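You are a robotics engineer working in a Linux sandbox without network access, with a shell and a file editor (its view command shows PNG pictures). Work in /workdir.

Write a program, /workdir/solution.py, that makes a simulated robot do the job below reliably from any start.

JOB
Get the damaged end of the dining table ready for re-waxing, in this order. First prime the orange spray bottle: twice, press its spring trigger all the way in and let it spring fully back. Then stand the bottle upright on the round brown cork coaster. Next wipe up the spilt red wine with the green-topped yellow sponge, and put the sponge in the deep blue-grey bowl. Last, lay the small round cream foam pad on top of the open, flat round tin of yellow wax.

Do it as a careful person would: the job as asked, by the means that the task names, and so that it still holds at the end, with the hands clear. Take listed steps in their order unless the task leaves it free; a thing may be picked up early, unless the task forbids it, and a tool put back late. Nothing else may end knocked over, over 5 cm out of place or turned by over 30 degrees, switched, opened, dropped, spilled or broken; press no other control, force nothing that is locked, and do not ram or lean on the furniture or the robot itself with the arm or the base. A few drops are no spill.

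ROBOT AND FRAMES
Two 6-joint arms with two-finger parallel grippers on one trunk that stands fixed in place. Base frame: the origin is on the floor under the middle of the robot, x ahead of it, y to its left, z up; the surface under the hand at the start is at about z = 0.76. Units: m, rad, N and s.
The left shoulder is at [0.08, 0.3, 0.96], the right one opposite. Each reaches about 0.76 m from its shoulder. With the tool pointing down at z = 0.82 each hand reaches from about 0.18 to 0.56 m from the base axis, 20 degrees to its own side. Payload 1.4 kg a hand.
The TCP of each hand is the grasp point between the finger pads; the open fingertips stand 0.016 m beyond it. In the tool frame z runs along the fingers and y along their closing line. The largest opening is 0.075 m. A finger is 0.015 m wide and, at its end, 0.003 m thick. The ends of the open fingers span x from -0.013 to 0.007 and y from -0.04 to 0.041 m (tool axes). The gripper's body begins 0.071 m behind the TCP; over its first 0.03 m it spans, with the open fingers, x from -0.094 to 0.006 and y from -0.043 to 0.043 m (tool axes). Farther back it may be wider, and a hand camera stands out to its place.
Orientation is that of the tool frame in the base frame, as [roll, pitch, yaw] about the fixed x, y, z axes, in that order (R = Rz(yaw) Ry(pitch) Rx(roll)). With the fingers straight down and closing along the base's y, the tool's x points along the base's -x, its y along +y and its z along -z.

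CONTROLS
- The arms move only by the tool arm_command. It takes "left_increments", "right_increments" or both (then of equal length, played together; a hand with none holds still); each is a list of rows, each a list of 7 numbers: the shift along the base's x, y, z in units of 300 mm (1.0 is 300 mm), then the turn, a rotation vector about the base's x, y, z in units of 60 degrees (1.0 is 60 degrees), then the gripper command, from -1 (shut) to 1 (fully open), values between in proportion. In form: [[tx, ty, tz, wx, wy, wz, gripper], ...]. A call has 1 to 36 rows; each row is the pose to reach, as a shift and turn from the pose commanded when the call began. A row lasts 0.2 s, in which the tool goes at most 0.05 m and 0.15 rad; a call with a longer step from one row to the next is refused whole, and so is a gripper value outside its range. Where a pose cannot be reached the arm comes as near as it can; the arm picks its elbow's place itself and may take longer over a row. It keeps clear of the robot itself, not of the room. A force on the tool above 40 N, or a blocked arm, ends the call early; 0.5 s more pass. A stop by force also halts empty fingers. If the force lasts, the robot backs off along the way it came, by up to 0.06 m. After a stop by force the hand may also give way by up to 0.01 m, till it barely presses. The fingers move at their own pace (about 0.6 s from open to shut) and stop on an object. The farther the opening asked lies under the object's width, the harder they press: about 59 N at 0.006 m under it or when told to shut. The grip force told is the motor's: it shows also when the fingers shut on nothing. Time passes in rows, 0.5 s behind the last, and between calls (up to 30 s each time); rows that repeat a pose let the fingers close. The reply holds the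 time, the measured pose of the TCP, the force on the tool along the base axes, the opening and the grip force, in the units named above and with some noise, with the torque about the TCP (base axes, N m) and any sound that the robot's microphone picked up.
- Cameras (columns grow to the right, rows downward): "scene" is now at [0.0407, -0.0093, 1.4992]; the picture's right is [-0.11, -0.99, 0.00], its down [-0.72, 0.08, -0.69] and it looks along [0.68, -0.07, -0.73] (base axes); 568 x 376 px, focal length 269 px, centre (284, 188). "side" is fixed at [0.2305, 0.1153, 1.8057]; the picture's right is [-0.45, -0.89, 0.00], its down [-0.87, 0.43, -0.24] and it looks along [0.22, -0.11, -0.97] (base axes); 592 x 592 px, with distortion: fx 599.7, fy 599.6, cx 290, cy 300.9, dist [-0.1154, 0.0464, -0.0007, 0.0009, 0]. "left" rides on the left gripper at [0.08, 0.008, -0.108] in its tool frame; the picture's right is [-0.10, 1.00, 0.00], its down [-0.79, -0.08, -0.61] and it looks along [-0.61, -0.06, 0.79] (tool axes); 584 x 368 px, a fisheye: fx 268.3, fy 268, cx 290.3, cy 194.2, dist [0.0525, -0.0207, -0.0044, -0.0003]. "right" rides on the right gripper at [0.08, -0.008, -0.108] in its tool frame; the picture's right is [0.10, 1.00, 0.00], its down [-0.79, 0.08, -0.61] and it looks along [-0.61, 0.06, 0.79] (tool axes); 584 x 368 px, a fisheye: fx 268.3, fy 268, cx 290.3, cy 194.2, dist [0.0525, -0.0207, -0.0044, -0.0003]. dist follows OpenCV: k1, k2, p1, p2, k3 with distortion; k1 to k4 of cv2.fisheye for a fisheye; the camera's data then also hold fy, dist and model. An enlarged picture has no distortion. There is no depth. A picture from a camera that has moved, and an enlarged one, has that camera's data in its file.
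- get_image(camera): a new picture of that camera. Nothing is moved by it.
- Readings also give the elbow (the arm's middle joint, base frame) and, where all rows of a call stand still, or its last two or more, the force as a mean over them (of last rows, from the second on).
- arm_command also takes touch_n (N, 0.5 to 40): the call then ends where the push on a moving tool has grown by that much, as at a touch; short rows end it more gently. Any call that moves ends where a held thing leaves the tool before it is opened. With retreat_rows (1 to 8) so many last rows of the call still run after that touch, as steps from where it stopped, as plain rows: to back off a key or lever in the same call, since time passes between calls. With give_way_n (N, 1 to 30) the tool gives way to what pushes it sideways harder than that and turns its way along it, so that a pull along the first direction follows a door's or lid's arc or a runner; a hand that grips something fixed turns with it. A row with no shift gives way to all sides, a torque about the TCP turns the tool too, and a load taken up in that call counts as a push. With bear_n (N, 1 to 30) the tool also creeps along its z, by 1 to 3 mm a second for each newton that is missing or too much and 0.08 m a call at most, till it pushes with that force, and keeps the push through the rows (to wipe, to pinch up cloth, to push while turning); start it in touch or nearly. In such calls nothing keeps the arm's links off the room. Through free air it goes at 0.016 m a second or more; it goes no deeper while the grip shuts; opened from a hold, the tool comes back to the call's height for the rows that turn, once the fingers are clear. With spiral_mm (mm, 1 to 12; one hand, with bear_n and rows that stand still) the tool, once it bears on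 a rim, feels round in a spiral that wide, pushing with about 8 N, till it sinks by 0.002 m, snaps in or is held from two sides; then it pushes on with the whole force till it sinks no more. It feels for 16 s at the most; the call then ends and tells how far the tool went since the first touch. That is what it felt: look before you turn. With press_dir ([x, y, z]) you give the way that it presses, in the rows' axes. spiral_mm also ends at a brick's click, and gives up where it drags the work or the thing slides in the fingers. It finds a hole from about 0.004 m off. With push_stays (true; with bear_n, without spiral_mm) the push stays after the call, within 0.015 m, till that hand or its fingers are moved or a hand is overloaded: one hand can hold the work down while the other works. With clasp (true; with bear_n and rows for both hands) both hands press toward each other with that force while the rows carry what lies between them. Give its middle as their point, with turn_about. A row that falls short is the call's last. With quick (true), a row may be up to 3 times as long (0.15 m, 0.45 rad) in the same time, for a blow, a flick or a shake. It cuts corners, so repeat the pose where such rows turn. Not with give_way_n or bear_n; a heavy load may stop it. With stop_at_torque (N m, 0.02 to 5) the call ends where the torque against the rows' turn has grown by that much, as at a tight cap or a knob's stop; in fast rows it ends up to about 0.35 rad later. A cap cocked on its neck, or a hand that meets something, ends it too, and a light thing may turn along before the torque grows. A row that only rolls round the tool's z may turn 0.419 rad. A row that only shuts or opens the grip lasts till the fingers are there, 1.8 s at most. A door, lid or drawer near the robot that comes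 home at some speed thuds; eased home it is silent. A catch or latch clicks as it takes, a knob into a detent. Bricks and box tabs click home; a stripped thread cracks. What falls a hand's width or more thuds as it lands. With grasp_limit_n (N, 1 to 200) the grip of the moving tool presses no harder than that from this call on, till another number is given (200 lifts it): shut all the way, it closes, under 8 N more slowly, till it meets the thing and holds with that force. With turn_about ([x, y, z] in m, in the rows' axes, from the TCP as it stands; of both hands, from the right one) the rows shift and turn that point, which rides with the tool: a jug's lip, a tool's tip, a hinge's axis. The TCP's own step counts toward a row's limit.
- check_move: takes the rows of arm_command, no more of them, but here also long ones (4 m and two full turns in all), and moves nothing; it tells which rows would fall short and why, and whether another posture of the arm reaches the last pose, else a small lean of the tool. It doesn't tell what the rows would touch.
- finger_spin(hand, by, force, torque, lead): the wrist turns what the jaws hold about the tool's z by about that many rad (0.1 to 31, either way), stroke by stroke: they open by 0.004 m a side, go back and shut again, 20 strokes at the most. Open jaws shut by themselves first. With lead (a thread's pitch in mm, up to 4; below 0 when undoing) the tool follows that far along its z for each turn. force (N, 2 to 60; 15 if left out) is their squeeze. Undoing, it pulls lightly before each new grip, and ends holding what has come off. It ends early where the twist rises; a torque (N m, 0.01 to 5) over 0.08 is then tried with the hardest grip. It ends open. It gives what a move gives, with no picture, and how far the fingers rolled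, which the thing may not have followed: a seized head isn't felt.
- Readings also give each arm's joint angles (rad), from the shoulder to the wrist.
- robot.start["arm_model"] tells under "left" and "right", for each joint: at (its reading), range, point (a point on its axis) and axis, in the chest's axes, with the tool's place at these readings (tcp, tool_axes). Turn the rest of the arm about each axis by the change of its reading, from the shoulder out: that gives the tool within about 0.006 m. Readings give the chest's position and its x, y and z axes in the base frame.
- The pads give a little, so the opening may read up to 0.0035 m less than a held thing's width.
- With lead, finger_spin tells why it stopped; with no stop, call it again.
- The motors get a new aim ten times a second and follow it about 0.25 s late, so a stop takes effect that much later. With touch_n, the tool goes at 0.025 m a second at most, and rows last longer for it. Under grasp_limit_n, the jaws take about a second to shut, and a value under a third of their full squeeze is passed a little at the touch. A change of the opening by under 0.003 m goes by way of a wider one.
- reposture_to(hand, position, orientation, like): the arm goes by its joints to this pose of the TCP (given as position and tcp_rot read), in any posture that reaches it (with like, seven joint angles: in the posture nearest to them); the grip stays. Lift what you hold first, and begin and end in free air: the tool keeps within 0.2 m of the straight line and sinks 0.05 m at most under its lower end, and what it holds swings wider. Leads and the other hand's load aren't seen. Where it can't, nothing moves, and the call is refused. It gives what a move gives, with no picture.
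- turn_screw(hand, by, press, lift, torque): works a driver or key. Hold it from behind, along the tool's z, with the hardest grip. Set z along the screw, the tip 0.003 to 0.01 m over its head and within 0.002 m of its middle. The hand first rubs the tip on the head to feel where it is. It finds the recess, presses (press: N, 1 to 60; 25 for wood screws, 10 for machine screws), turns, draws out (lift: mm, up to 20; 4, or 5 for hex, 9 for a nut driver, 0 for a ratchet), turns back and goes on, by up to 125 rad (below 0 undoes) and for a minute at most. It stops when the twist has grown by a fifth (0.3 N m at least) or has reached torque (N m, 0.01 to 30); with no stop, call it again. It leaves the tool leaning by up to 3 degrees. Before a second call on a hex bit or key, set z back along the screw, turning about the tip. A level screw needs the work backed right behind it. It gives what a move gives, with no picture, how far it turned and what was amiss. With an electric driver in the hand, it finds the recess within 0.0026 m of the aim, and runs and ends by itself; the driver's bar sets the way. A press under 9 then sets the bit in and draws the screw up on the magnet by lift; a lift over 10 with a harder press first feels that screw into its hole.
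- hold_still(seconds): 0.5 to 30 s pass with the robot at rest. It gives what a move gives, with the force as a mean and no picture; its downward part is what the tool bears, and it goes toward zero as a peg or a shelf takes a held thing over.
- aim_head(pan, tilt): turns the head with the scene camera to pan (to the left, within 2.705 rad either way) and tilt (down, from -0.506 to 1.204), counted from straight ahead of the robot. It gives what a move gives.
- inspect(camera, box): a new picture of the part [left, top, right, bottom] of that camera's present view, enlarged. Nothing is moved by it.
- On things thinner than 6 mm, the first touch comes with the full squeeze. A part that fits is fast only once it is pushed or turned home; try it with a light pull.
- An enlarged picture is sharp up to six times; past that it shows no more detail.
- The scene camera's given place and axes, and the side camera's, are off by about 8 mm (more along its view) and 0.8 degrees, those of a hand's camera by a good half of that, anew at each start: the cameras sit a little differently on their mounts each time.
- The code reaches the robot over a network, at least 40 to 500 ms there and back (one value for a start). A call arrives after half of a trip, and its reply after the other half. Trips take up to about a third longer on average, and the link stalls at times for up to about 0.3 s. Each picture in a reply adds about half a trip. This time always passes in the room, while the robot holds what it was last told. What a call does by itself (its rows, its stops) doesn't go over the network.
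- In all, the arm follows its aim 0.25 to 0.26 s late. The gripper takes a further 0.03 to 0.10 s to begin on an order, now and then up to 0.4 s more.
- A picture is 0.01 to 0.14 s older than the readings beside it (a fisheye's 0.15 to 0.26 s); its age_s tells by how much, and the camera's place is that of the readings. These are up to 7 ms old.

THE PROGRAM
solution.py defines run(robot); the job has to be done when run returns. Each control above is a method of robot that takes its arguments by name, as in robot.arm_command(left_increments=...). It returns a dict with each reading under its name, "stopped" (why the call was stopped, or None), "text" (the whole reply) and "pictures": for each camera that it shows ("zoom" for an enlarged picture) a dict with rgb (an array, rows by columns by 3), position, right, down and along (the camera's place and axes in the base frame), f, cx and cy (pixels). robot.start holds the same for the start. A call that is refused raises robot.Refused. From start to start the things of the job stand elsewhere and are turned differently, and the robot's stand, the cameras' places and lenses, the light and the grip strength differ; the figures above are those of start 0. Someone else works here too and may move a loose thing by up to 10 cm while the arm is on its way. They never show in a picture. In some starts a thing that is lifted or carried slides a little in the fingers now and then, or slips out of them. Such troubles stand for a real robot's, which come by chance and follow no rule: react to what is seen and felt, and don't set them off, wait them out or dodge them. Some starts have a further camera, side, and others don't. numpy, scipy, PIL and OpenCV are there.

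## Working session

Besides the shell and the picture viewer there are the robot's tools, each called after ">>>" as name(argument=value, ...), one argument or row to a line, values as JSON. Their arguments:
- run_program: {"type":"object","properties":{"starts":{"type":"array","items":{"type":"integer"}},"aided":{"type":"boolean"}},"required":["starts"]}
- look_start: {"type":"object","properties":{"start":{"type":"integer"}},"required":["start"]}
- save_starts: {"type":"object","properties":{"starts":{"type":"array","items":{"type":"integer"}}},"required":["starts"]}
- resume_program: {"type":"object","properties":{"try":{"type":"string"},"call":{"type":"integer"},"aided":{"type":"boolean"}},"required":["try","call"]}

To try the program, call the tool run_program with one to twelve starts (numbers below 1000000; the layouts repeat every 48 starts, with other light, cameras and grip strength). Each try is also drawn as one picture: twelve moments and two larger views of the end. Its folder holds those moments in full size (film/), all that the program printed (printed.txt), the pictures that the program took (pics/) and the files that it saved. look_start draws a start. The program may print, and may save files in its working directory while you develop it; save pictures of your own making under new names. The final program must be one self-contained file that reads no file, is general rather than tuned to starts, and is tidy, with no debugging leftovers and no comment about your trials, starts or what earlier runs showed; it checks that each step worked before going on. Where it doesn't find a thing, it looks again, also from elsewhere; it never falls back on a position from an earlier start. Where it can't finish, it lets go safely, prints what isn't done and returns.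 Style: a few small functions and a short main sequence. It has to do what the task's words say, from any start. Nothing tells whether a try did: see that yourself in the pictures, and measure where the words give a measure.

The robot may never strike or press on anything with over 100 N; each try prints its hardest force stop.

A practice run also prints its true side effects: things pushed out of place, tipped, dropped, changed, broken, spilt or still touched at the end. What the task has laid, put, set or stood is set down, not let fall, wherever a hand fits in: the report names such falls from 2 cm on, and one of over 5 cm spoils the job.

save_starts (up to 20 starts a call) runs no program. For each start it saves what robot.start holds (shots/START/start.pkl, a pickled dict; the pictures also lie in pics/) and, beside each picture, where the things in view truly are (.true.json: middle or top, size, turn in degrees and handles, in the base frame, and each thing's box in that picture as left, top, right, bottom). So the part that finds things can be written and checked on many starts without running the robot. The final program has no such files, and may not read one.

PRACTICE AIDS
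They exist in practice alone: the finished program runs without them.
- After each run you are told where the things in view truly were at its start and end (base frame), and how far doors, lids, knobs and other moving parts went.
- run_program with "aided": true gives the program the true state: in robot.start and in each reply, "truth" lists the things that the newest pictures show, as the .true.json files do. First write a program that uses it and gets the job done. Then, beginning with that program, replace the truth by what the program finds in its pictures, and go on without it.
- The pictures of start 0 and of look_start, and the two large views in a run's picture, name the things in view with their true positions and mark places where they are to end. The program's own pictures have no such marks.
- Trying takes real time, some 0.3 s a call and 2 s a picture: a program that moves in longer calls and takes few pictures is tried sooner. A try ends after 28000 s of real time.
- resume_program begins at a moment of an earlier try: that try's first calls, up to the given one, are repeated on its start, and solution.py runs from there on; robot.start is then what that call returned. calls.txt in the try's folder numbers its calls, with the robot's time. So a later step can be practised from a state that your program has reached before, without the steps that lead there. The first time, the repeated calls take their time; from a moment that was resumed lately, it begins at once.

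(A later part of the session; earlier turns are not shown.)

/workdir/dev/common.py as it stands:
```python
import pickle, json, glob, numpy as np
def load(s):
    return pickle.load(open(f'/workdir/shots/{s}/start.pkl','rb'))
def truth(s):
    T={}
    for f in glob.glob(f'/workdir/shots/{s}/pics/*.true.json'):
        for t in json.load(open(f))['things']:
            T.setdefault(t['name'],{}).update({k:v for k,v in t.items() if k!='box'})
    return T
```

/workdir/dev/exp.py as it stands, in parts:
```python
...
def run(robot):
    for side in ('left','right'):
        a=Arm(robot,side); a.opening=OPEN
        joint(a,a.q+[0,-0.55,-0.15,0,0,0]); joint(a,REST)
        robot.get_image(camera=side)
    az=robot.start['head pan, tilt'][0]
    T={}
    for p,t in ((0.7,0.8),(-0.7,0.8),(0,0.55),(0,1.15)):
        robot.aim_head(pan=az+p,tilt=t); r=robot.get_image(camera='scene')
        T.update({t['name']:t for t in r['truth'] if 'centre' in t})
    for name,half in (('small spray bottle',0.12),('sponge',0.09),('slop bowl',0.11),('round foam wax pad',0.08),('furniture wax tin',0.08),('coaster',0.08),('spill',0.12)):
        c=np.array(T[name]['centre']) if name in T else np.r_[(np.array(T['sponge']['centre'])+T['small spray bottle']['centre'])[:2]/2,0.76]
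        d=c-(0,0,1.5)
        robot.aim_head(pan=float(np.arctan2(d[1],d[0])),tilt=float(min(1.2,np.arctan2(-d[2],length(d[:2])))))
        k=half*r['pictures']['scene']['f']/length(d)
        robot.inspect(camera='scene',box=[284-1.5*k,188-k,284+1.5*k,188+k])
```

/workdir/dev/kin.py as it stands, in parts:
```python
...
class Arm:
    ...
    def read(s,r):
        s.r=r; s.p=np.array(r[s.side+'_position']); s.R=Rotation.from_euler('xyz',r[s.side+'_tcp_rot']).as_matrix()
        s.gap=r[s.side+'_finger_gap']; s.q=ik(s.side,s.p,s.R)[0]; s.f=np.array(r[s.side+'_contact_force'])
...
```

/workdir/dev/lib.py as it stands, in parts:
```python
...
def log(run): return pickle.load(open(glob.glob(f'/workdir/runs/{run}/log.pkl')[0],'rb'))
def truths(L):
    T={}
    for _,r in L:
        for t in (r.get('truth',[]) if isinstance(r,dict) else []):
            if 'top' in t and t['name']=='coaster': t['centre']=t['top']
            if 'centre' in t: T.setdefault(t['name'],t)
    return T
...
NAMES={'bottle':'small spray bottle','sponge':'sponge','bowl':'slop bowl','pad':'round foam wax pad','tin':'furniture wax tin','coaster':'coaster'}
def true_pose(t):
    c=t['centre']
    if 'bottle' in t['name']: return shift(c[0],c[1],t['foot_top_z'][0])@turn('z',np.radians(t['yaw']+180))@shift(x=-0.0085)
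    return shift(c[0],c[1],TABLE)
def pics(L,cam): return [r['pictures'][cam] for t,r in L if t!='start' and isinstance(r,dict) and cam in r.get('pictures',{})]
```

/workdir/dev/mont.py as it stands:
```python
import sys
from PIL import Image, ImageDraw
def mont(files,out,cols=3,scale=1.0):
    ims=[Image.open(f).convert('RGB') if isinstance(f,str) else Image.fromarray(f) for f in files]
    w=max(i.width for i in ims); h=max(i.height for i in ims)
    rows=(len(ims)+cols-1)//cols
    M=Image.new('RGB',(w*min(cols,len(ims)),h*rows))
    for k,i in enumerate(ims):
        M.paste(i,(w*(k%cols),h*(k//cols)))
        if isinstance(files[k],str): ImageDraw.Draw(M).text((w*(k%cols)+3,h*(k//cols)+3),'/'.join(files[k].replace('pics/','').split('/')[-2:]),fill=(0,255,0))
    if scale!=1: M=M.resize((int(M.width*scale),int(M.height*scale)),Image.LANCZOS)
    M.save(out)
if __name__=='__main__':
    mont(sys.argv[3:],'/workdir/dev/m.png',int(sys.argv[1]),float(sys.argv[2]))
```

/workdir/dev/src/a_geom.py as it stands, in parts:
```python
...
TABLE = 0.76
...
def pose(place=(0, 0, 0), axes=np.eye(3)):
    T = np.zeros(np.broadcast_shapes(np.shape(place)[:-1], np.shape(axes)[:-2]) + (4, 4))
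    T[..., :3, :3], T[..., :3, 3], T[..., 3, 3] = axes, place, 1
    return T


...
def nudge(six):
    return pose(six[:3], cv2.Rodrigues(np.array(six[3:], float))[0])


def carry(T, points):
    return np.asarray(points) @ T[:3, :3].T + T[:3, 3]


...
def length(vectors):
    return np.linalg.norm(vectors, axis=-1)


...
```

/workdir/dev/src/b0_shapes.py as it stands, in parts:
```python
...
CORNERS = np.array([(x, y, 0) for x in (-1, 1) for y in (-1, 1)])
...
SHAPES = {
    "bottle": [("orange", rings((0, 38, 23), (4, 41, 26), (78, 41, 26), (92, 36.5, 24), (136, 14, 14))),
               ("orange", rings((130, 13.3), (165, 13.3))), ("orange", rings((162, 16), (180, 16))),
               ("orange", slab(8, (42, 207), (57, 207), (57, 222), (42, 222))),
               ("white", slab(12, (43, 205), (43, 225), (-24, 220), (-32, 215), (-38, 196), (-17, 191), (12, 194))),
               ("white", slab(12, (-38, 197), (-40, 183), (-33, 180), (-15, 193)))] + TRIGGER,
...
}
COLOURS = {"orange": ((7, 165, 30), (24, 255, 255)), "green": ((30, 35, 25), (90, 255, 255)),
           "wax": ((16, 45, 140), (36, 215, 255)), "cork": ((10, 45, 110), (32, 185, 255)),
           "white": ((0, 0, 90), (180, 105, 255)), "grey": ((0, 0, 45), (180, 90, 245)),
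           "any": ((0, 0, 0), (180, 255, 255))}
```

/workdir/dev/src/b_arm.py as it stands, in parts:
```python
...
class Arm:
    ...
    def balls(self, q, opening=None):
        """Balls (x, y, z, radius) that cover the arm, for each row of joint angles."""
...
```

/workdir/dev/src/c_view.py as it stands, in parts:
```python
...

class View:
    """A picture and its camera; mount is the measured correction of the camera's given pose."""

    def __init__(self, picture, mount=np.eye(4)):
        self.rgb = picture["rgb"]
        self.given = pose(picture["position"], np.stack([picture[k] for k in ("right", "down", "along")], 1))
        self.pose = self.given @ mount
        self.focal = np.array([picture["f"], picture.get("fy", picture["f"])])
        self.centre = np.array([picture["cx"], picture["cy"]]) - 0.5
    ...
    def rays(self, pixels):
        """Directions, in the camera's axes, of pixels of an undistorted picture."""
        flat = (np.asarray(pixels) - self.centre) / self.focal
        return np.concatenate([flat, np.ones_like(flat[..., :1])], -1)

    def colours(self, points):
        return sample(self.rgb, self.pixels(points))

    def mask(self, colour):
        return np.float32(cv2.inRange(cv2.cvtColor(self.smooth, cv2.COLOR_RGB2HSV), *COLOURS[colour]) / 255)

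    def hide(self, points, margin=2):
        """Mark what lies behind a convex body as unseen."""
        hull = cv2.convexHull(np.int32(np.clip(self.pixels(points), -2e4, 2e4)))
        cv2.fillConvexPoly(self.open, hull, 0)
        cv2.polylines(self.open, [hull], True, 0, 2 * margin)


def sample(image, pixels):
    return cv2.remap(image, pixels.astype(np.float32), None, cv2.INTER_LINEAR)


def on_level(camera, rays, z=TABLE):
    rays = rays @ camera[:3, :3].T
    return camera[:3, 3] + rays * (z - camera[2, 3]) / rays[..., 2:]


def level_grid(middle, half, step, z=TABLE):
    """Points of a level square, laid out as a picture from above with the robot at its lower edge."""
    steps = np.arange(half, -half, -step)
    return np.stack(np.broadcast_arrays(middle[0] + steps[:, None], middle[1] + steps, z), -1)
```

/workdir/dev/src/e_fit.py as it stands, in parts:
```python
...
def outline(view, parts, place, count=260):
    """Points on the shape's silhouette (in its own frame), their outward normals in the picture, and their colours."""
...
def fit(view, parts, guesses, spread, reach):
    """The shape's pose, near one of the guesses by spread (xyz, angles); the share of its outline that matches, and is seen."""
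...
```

View /workdir/dev/m.png

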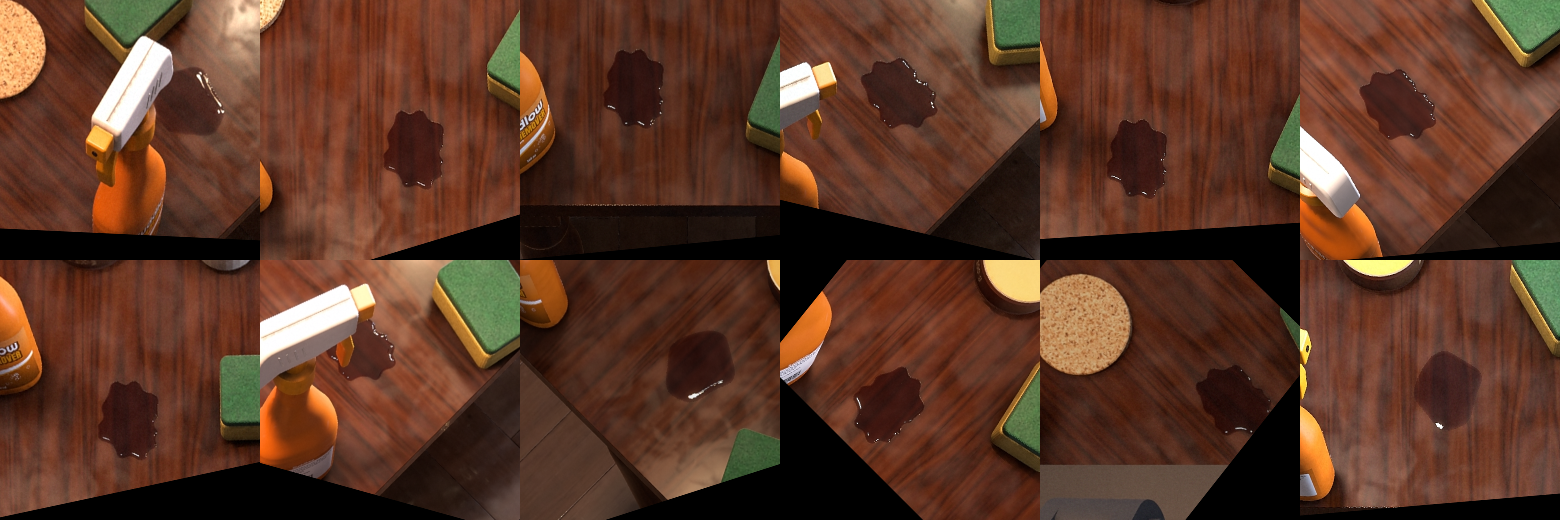

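```bash
cd /workdir/dev; cat > src/f_spot.py <<'E'


# ---------------------------------------------------------------- spotting things in a wide picture

def blob_peaks(grid, values, seen, radius, count):
    """Places of the grid where a disc of that radius stands out from nearly all of its surroundings, best first."""
    step = grid[0, 0, 0] - grid[1, 0, 0]

    def mean_within(size, doubt):
        disc = np.float32(cv2.getStructuringElement(cv2.MORPH_ELLIPSE, (2 * round(size / step) + 1,) * 2))
        total, weight = (cv2.filter2D(layer, -1, disc / disc.sum()) for layer in (values * seen, seen))
        return np.where(weight > doubt, total / np.maximum(weight, doubt), -9), weight

    inner, weight = mean_within(0.9 * radius, 0.15)
    ring = (radius + 0.028) / step * np.exp(2j * np.pi * np.arange(12) / 12)
    outer = mean_within(0.014, 0.5)[0]
    outer = np.sort([np.roll(outer, (round(r.real), round(r.imag)), (0, 1)) for r in ring], 0)
    score = (inner - outer[-4:].mean(0)) * weight ** 0.3 * (outer[-6] > -9) * (weight > 0.15) * in_reach(grid)
    peaks = (score == ndimage.maximum_filter(score, round(0.08 / step))) & (score > 0.1)
    labels, found = ndimage.label(ndimage.binary_dilation(peaks, iterations=3))
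    best = sorted(ndimage.maximum_position(score, labels, range(1, found + 1)), key=lambda at: -score[at])
    return [(score[at], grid[at]) for at in best[:count]]


def in_reach(points):
    return np.hypot(points[..., 0] - 0.06, abs(points[..., 1]) - 0.3) < 0.86


def spot(view, name, middle, half, step=0.004):
    """Likely places of a thing, by its colour."""
    colour, height, radius = BLOBS[name]
    grid = level_grid(middle, half, step, TABLE + height)
    pixels = view.pixels(grid)
    values = wininess(view.colours(grid)) if name == "spill" else sample(view.mask(colour), pixels)
    return blob_peaks(grid, values, sample(view.open, pixels), radius, 5)


def wininess(rgb):
    """Wine darkens the wood and takes most of its green."""
    return np.log(rgb + np.float32(6)) @ np.float32([0.3, -2, 1])
E
cat >> src/b0_shapes.py <<'E'
E
python3 - <<'E'
s=open('src/b0_shapes.py').read()
s=s.replace('COLOURS = {','''BLOBS = {"bottle": ("orange", 0.07, 0.035), "sponge": ("green", 0.03, 0.036), "tin": ("wax", 0.021, 0.043),
         "coaster": ("cork", 0.006, 0.05), "pad": ("white", 0.022, 0.03), "bowl": ("grey", 0.07, 0.078),
         "spill": (None, 0, 0.028)}
COLOURS = {''')
open('src/b0_shapes.py','w').write(s)
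s=open('src/c_view.py').read()
s=s.replace('''

def sample(''','''
    def hide_balls(self, balls):
        for ball in balls[length(balls[:, :3] - self.pose[:3, 3]) > balls[:, 3] + 0.03]:
            self.hide(ball[:3] + ball[3] * BALL)


def sample(''')
s=s.replace('class View:','BALL = Rotation.create_group("I").apply([0, 0, 1])\n\n\nclass View:')
open('src/c_view.py','w').write(s)
E
cat > t.py <<'E'
exec(open('lib.py').read())
from common import load,truth
class R: pass
ims=[];res={n:[] for n in NAMES}
for s in range(48):
    r=R(); r.start=load(s); T=truth(s); v=View(r.start['pictures']['scene'])
    for side in('left','right'):
        a=Arm(r,side); v.hide_balls(a.balls(a.q)[0])
    v.hide(CORNERS*(0.12,0.42,0)+(0.04,0,0.893))
    az=r.start['head pan, tilt'][0]; mid=0.6*np.array([np.cos(az),np.sin(az)])
    for n,N in NAMES.items():
        if N not in T: continue
        c=T[N].get('centre',T[N].get('top')); C=spot(v,n,mid,0.66)
        k=[i for i,(sc,p) in enumerate(C) if length(p[:2]-c[:2])<0.05]
        res[n].append('%d:%s'%(s,'%d(%.1f)'%(k[0],C[k[0]][0]) if k else 'X%.0f'%sample(v.open,v.pixels(np.array([[c]])))[0,0]) if k!=[0] else '')
        if n=='bottle' and k:
            P,m,_=fit(v,SHAPES[n],[true_pose(T[N])],[0.03,0.03,0.01,0.005,0.005,0.1],0.04)
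            for _,p in SHAPES[n]: v.hide(carry(P,p),1)
    C=spot(v,'spill',mid,0.66)
    im=v.colours(level_grid(C[0][1],0.14,0.002)); cv2.putText(im,'%d %.2f %.2f'%(s,C[0][0],C[1][0] if len(C)>1 else 0),(2,12),0,0.45,(255,255,255)); ims.append(im)
for n in res: print(n,len(res[n]),*[x for x in res[n] if x])
mont(ims,'m.png',12,1)
E
time python3 t.py
```

```text
bottle 48 0:X1 1:3(0.5) 2:X1 3:3(0.5) 4:X1 5:X1 6:X1 7:X1 8:X1 9:X1 10:3(0.5) 11:X1 12:X1 13:X1 14:X1 15:2(0.5) 16:X1 17:1(0.5) 18:3(0.4) 19:2(0.5) 20:1(0.6) 21:X1 22:1(0.6) 23:X1 24:3(0.4) 25:X1 26:X1 27:X1 28:X1 29:X1 30:X1 31:X1 32:1(0.6) 33:X1 34:X0 36:X1 37:X1 38:4(0.4) 39:3(0.5) 40:X1 41:X0 42:X1 44:X1 45:1(0.6) 46:X1 47:X1
sponge 48 17:1(1.0) 22:1(1.0) 45:1(0.9)
bowl 48 0:2(0.4) 6:1(0.5) 15:1(0.4) 22:X1 24:3(0.6) 25:2(0.6) 26:1(0.5) 41:3(0.5) 42:2(0.5) 43:1(0.6) 45:1(0.5)
pad 48 40:X0
tin 48 3:1(1.0) 41:X0
coaster 48 0:2(0.3) 2:1(0.6) 3:1(1.0) 4:1(1.0) 5:1(1.0) 6:1(0.9) 9:1(1.0) 11:3(0.4) 12:X1 13:1(0.8) 14:X1 15:1(0.8) 16:4(0.4) 17:1(1.0) 19:X0 20:1(1.0) 21:1(0.8) 23:1(0.7) 24:1(0.9) 25:1(1.0) 26:1(0.9) 27:X1 28:2(0.5) 30:1(0.7) 31:1(0.7) 36:1(0.8) 37:1(1.0) 40:1(0.6) 42:1(1.0) 46:1(0.8) 47:1(0.7)/workdir/dev/src/f_spot.py:18: RuntimeWarning: invalid value encountered in power
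  score = (inner - outer[-4:].mean(0)) * weight ** 0.3 * (outer[-6] > -9) * (weight > 0.15) * in_reach(grid)

real	0m15.101s
user	0m14.352s
sys	0m1.135s
```

View /workdir/dev/m.png

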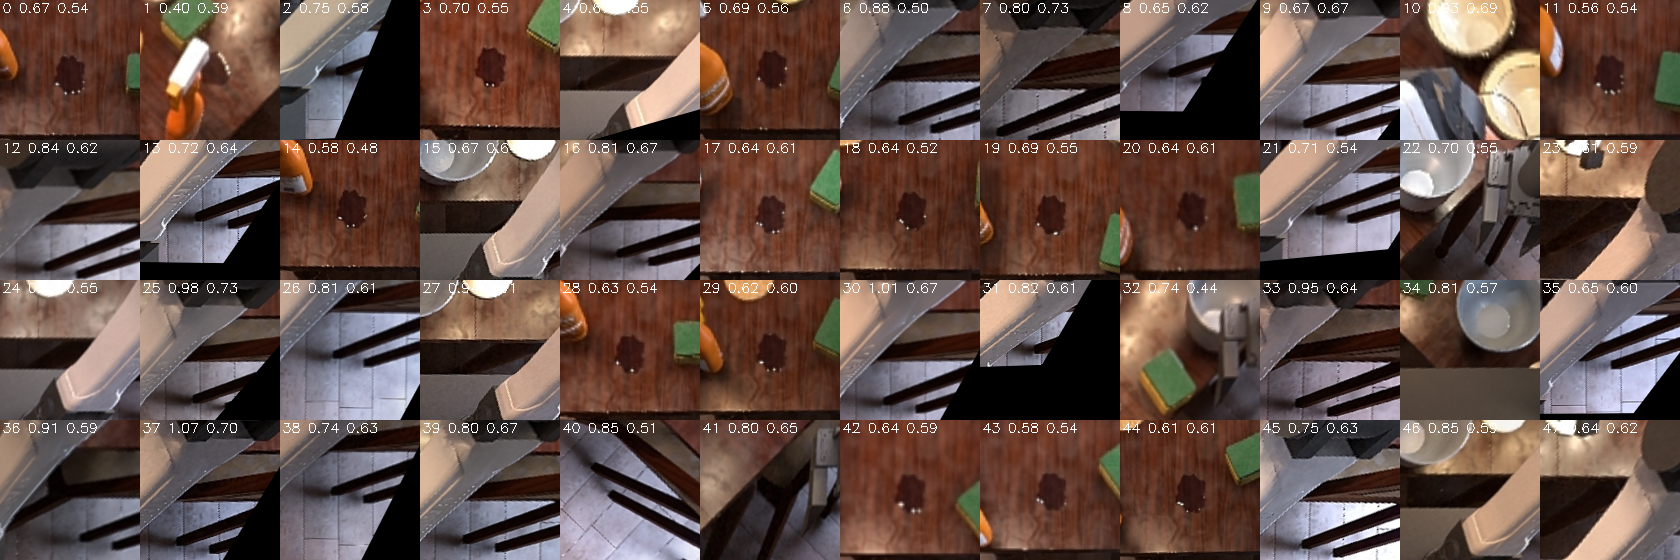

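```bash
cd /workdir/dev; cat > t2.py <<'E'
exec(open('lib.py').read())
from common import load,truth
M=pickle.load(open('mounts.pkl','rb'))
for s in M:
    L=log(f'008_start{s}'); T=truths(L); o=[]
    v=View(pics(L,'scene')[3],M[s]); H=cv2.cvtColor(v.smooth,cv2.COLOR_RGB2HSV)
    for n,z in (('bottle',0.1),('bottle',0.07),('coaster',0.006),('tin',0.021),('pad',0.024),('bowl',0.07)):
        g=level_grid(T[NAMES[n]]['centre'],0.012,0.004,TABLE+z); o.append('%s%s'%(n[:3],np.median(sample(H,v.pixels(g).round()).reshape(-1,3),0).astype(int)))
    g=level_grid(T['sponge']['centre'],0.15,0.004); h=sample(H,v.pixels(g).round()).reshape(-1,3)
    print(s,*o,np.median(h,0),np.percentile(h[h[:,0]<12,1],97))
E
python3 t2.py
```

```text
1 bot[ 11 239 177] bot[ 11 237 196] coa[ 15 135 254] tin[ 24 156 253] pad[ 29  29 254] bow[  9  38 158] [ 10. 131. 126.] 193.0
3 bot[ 12 198 211] bot[ 12 226 169] coa[ 18 108 251] tin[ 26  97 255] pad[ 30  14 255] bow[ 12  25 159] [  8. 168. 106.] 195.0
5 bot[ 11 231 136] bot[ 13 220 153] coa[ 15 129 233] tin[ 22 143 238] pad[ 23  31 238] bow[ 13  10 124] [  8. 159.  78.] 205.0
10 bot[ 12 235  78] bot[ 11 231  76] coa[ 15 134 234] tin[ 20 156 251] pad[ 19  44 248] bow[ 14  33 139] [ 10. 110.  87.] 204.0
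14 bot[ 12 215 179] bot[ 12 231 127] coa[ 5 58 92] tin[ 22 135 238] pad[ 22  37 238] bow[ 12  16 135] [  8. 160.  85.] 195.0
22 bot[ 11 205 124] bot[ 11 237 121] coa[ 21 103 248] tin[ 30 119 255] pad[  0   0 255] bow[ 10  10 177] [  8. 134. 108.] 184.57999999999993
28 bot[ 11 230  96] bot[ 11 231 104] coa[ 13 224 118] tin[ 20 156 254] pad[ 19  48 254] bow[ 11  17 135] [  8. 161.  87.] 200.0
32 bot[ 11 233  91] bot[ 10 229  92] coa[ 16 119 252] tin[ 23 127 255] pad[ 21  33 254] bow[ 12  56 162] [  9. 119. 100.] 200.0
34 bot[ 12 199 168] bot[ 12 220 143] coa[ 15 147 218] tin[ 19 164 231] pad[ 17  71 221] bow[ 13  15 141] [  9. 140.  81.] 208.0
40 bot[ 12 219 192] bot[ 13 218 202] coa[ 15 125 247] tin[ 22 124 247] pad[ 23  31 247] bow[  9  30 152] [  8. 167.  99.] 202.0
41 bot[ 11 230 103] bot[ 12 230 124] coa[ 16 122 196] tin[ 23 122 197] pad[ 21  35 198] bow[ 10  26 122] [  8. 169.  65.] 210.0
45 bot[ 13 205 234] bot[ 12 211 165] coa[ 25  80 247] tin[ 30 105 254] pad[ 30   1 255] bow[113  19 179] [  7. 136. 107.] 168.0
```

```bash
cd /workdir/dev; python3 - <<'E'
s=open('src/b0_shapes.py').read()
s=s.replace('"orange": ((7, 165, 30), (24, 255, 255))','"orange": ((10, 185, 45), (26, 255, 255))')
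s=s.replace('("orange", 0.07, 0.035)','("orange", 0.08, 0.042)')
open('src/b0_shapes.py','w').write(s)
E
cat > src/f_spot.py <<'E'


# ---------------------------------------------------------------- spotting things in a wide picture

def blob_peaks(grid, values, seen, radius, least_seen):
    """Places of the grid where a disc of that radius stands out from its surroundings, best first."""
    step = grid[0, 0, 0] - grid[1, 0, 0]

    def mean_within(size):
        disc = np.float32(cv2.getStructuringElement(cv2.MORPH_ELLIPSE, (2 * round(size / step) + 1,) * 2))
        total, weight = (cv2.filter2D(layer, -1, disc / disc.sum()) for layer in (values * seen, seen))
        return total / np.maximum(weight, 0.01), abs(weight)

    inner, weight = mean_within(0.9 * radius)
    patch, patch_weight = mean_within(0.014)
    ring = (radius + 0.028) / step * np.exp(2j * np.pi * np.arange(12) / 12)
    outer = np.sort([np.roll(np.where(patch_weight > 0.5, patch, -9), (round(r.real), round(r.imag)), (0, 1)) for r in ring], 0)
    valid = (np.minimum((outer > -9).mean(0), weight) > least_seen) & (outer[-6] > -9)
    score = (inner - outer[-6:].mean(0)) * weight ** 0.3 * valid
    score[np.hypot(grid[..., 0] - 0.06, abs(grid[..., 1]) - 0.3) > 0.86] = 0
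    labels, count = ndimage.label((score > 0.97 * ndimage.maximum_filter(score, round(0.08 / step))) & (score > 0.1))
    peaks = [(score[labels == k].max(), grid[labels == k].mean(0)) for k in range(1, count + 1)]
    return sorted(peaks, key=lambda peak: -peak[0])[:6]


def spot(view, name, middle, half, step=0.004):
    """Likely places of a thing, by its colour, with their scores."""
    colour, height, radius = BLOBS[name]
    grid = level_grid(middle, half, step, TABLE + height)
    pixels = view.pixels(grid)
    seen, coloured = sample(view.open, pixels), sample(view.mask(colour), pixels)
    if name == "spill":
        return blob_peaks(grid, wininess(view.colours(grid)), seen * (1 - coloured), radius, 0.7)
    return blob_peaks(grid, coloured, seen, radius, 0.15)


def wininess(rgb):
    """Wine darkens the wood and takes most of its green."""
    return np.log(rgb + np.float32(6)) @ np.float32([0.6, -2.3, 1.2])
E
sed -i 's/"spill": (None, 0, 0.028)/"spill": ("not wood", 0, 0.028)/; s/"any": ((0, 0, 0), (180, 255, 255))/"not wood": ((14, 0, 0), (160, 255, 255)), "any": ((0, 0, 0), (180, 255, 255))/' src/b0_shapes.py; python3 t.py
```

```text
bottle 48 3:0(0.5) 13:0(0.5) 27:0(0.6) 29:0(0.6) 31:0(0.7) 34:X0 41:X0 47:1(0.3)
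sponge 48 22:1(1.0) 45:1(0.9)
bowl 48 0:1(0.6) 8:0(0.8) 14:0(0.7) 15:1(0.6) 22:X1 25:1(0.7) 26:1(0.6) 39:0(0.8) 41:2(0.6) 43:1(0.7) 45:2(0.6)
pad 48 40:X0 41:3(0.7)
tin 48 3:1(1.0) 41:X0
coaster 48 0:2(0.6) 2:1(0.7) 3:1(1.0) 4:1(1.0) 5:1(1.0) 9:1(1.0) 11:1(0.6) 12:X0 13:2(0.7) 14:4(0.6) 15:1(0.8) 16:2(0.7) 17:1(1.0) 19:X0 20:1(1.0) 21:1(0.9) 22:1(1.0) 23:1(0.9) 24:1(0.9) 26:1(0.9) 27:X0 28:1(0.7) 30:1(0.9) 31:1(0.8) 36:1(0.8) 37:1(1.0) 40:3(0.5) 42:1(1.0) 46:1(0.9) 47:1(0.8)
```

View /workdir/dev/m.png

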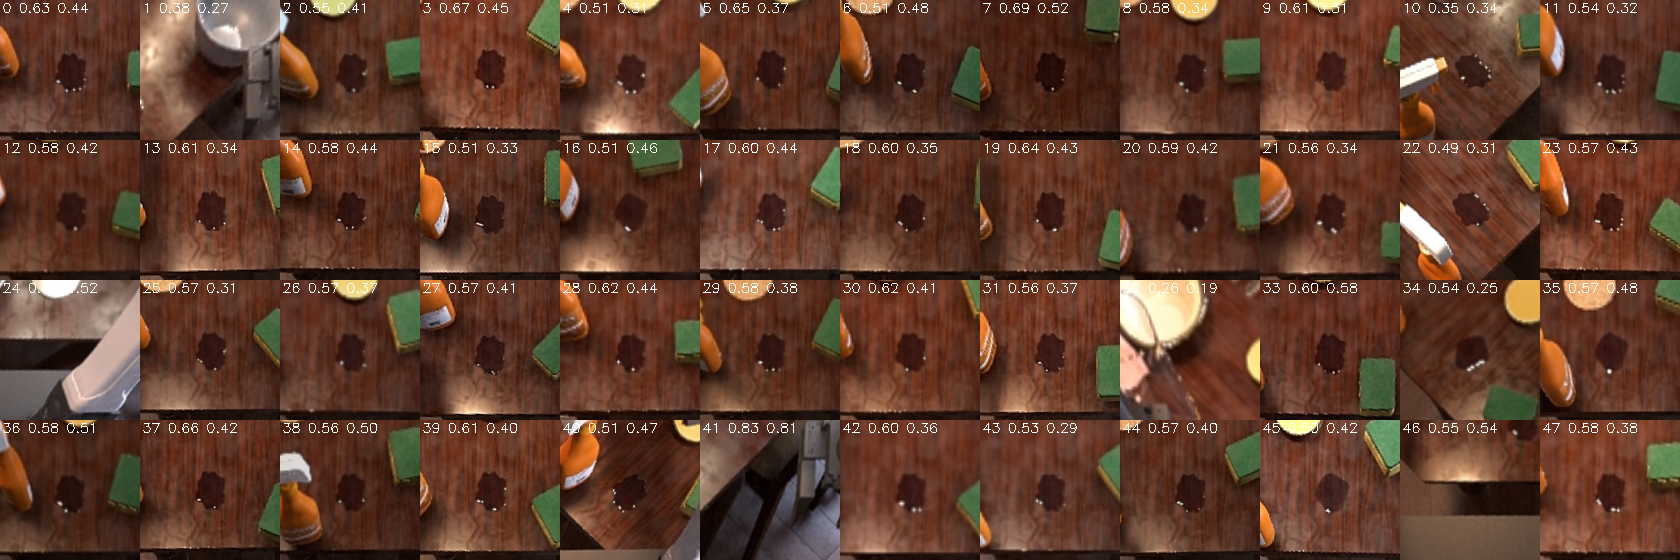

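```bash
cd /workdir/dev; cat > src/d_calib.py <<'E'
# ---------------------------------------------------------------- what views from several head poses tell

def calibrate_head(views, middle):
    """The correction of the head camera's pose under which all views agree on the grain of the table."""
    grid = level_grid(middle, 0.5, 0.002)
    sift = cv2.SIFT_create(contrastThreshold=0.004, edgeThreshold=12)
    marks, pairs = [], []
    for view in views:
        grey = cv2.cvtColor(view.colours(grid), cv2.COLOR_RGB2GRAY)
        keys, looks = sift.detectAndCompute(np.uint8(16 * np.sqrt(grey)), cv2.erode(np.uint8(grey > 0), np.ones((21, 21))))
        marks.append((view, grid[0, 0] - 0.002 * np.array([(k.pt[1], k.pt[0], 0) for k in keys]), looks))
    for (a, spots_a, looks_a), (b, spots_b, looks_b) in itertools.combinations(marks, 2):
        i, j = np.array([(m.queryIdx, m.trainIdx) for m in cv2.BFMatcher(crossCheck=True).match(looks_a, looks_b)]).T
        near = length(spots_a[i] - spots_b[j]) < 0.07
        pairs.append((a.given, a.rays(a.pixels(spots_a[i[near]])), b.given, b.rays(b.pixels(spots_b[j[near]]))))

    def misfit(six):
        out = [six / [8, 8, 12, 14, 14, 14]]
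        for A, rays_a, B, rays_b in pairs:
            gap = on_level(A @ nudge(six), rays_a) - on_level(B @ nudge(six), rays_b)
            x, y = (A[:2, 3] - B[:2, 3]) / length(A[:2, 3] - B[:2, 3])
            out.append((gap[:, :2] @ [[x, -y], [y, x]]).ravel())
        return np.concatenate(out)

    six = np.zeros(6)
    for scale in (0.01, 0.002, 0.0006):
        six = least_squares(misfit, six, loss="cauchy", f_scale=scale).x
    return nudge(six)


def agreement(views, points):
    """How well the views agree on the fine pattern at each point of a level grid."""
    blur = lambda image, width: cv2.GaussianBlur(image, (0, 0), width)
    patterns, seen = [], []
    for view in views:
        pixels = view.pixels(points)
        image = np.sqrt(np.float32(sample(view.rgb, pixels)))
        seen.append(blur(sample(view.open, pixels), 2.5) > 0.97)
        patterns.append((blur(image, 0.6) - blur(image, 2.5)) * seen[-1][..., None])
    own = sum(pattern ** 2 for pattern in patterns).sum(-1)
    shared = (sum(patterns) ** 2).sum(-1) - own
    count = np.float32(sum(seen))
    return blur(shared, 2) / (blur(own * (count - 1), 2) + 0.05) * (count > 2)


def measure_relief(views, middle):
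    """Points on whatever stands above the table, and the table's outline."""
    ground = level_grid(middle, 0.66, 0.003)
    eye = np.mean([view.pose[:3, 3] for view in views], 0)
    raised = lambda height: ground + (eye - ground) * height / (eye[2] - TABLE)
    heights = np.r_[-0.76, -0.5, -0.3, -0.2, -0.1, -0.05, np.arange(-0.02, 0.32, 0.01), 0.34, 0.37, 0.4, 0.43]
    scores = np.array([agreement(views, raised(height)) for height in heights])
    best, height = scores.max(0), heights[scores.argmax(0)]

    def sure(chosen):
        clear = (best > 0.6) & (1 - scores[chosen].max(0) < 0.6 * (1 - scores[~chosen].max(0)))
        labels = ndimage.label(ndimage.binary_opening(clear))[0]
        return (labels > 0) & (np.bincount(labels.ravel())[labels] > 25)

    tops = raised(height[..., None])[sure(heights > 0.015)]
    tops = tops[cKDTree(tops).query(tops, [20])[0][:, 0] < 0.015]
    flat = ndimage.binary_opening(sure(abs(heights) < 0.025), iterations=3)
    return tops, cv2.convexHull(np.float32(ground[flat][:, :2]))


E
cat > t.py <<'E'
exec(open('lib.py').read())
import time
class R: pass
ims=[];M=pickle.load(open('mounts.pkl','rb')); RE={}
for s in M:
    L=log(f'008_start{s}'); T=truths(L); az=L[0][1]['head pan, tilt'][0]; r=R(); r.start=L[0][1]
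    mid=0.6*np.array([np.cos(az),np.sin(az)])
    V=[View(p,M[s]) for p in pics(L,'scene')]
    for v in V:
        for side in('left','right'):
            a=Arm(r,side); v.hide_balls(a.balls([0,-0.8,1.95,-0.2,0,0])[0])
        v.hide(CORNERS*(0.12,0.42,0)+(0.04,0,0.893))
    t=time.time(); tops,hull=measure_relief(V,mid); RE[s]=tops,hull
    g=level_grid(mid,0.66,0.003); im=V[3].colours(g); im=np.where(im>0,im,V[2].colours(g))//2
    px=lambda p:((g[0,0,:2]-p[...,:2])/0.003)[...,::-1].astype(np.int32)
    tops=tops[np.argsort(tops[:,2])]; col=cv2.applyColorMap(np.uint8(np.clip((tops[:,2]-TABLE)/0.3,0,1)*255),cv2.COLORMAP_JET)[:,0,::-1]
    for p,c in zip(px(tops),col): cv2.circle(im,p.tolist(),1,c.tolist(),-1)
    cv2.polylines(im,[px(hull)],True,(255,255,255))
    for n,t_ in T.items():
        if t_.get('foot_top_z',[0,0])[1]>0.82: cv2.circle(im,px(np.array(t_['centre'])).tolist(),int(t_['size'][1]/0.006),(255,0,255))
    ims.append(im)
print(time.time()-t); pickle.dump(RE,open('relief.pkl','wb'))
mont(ims,'m.png',4,1)
E
time python3 t.py
```

```text
2.3524489402770996
real	0m32.696s
user	0m33.739s
sys	0m1.520s
```

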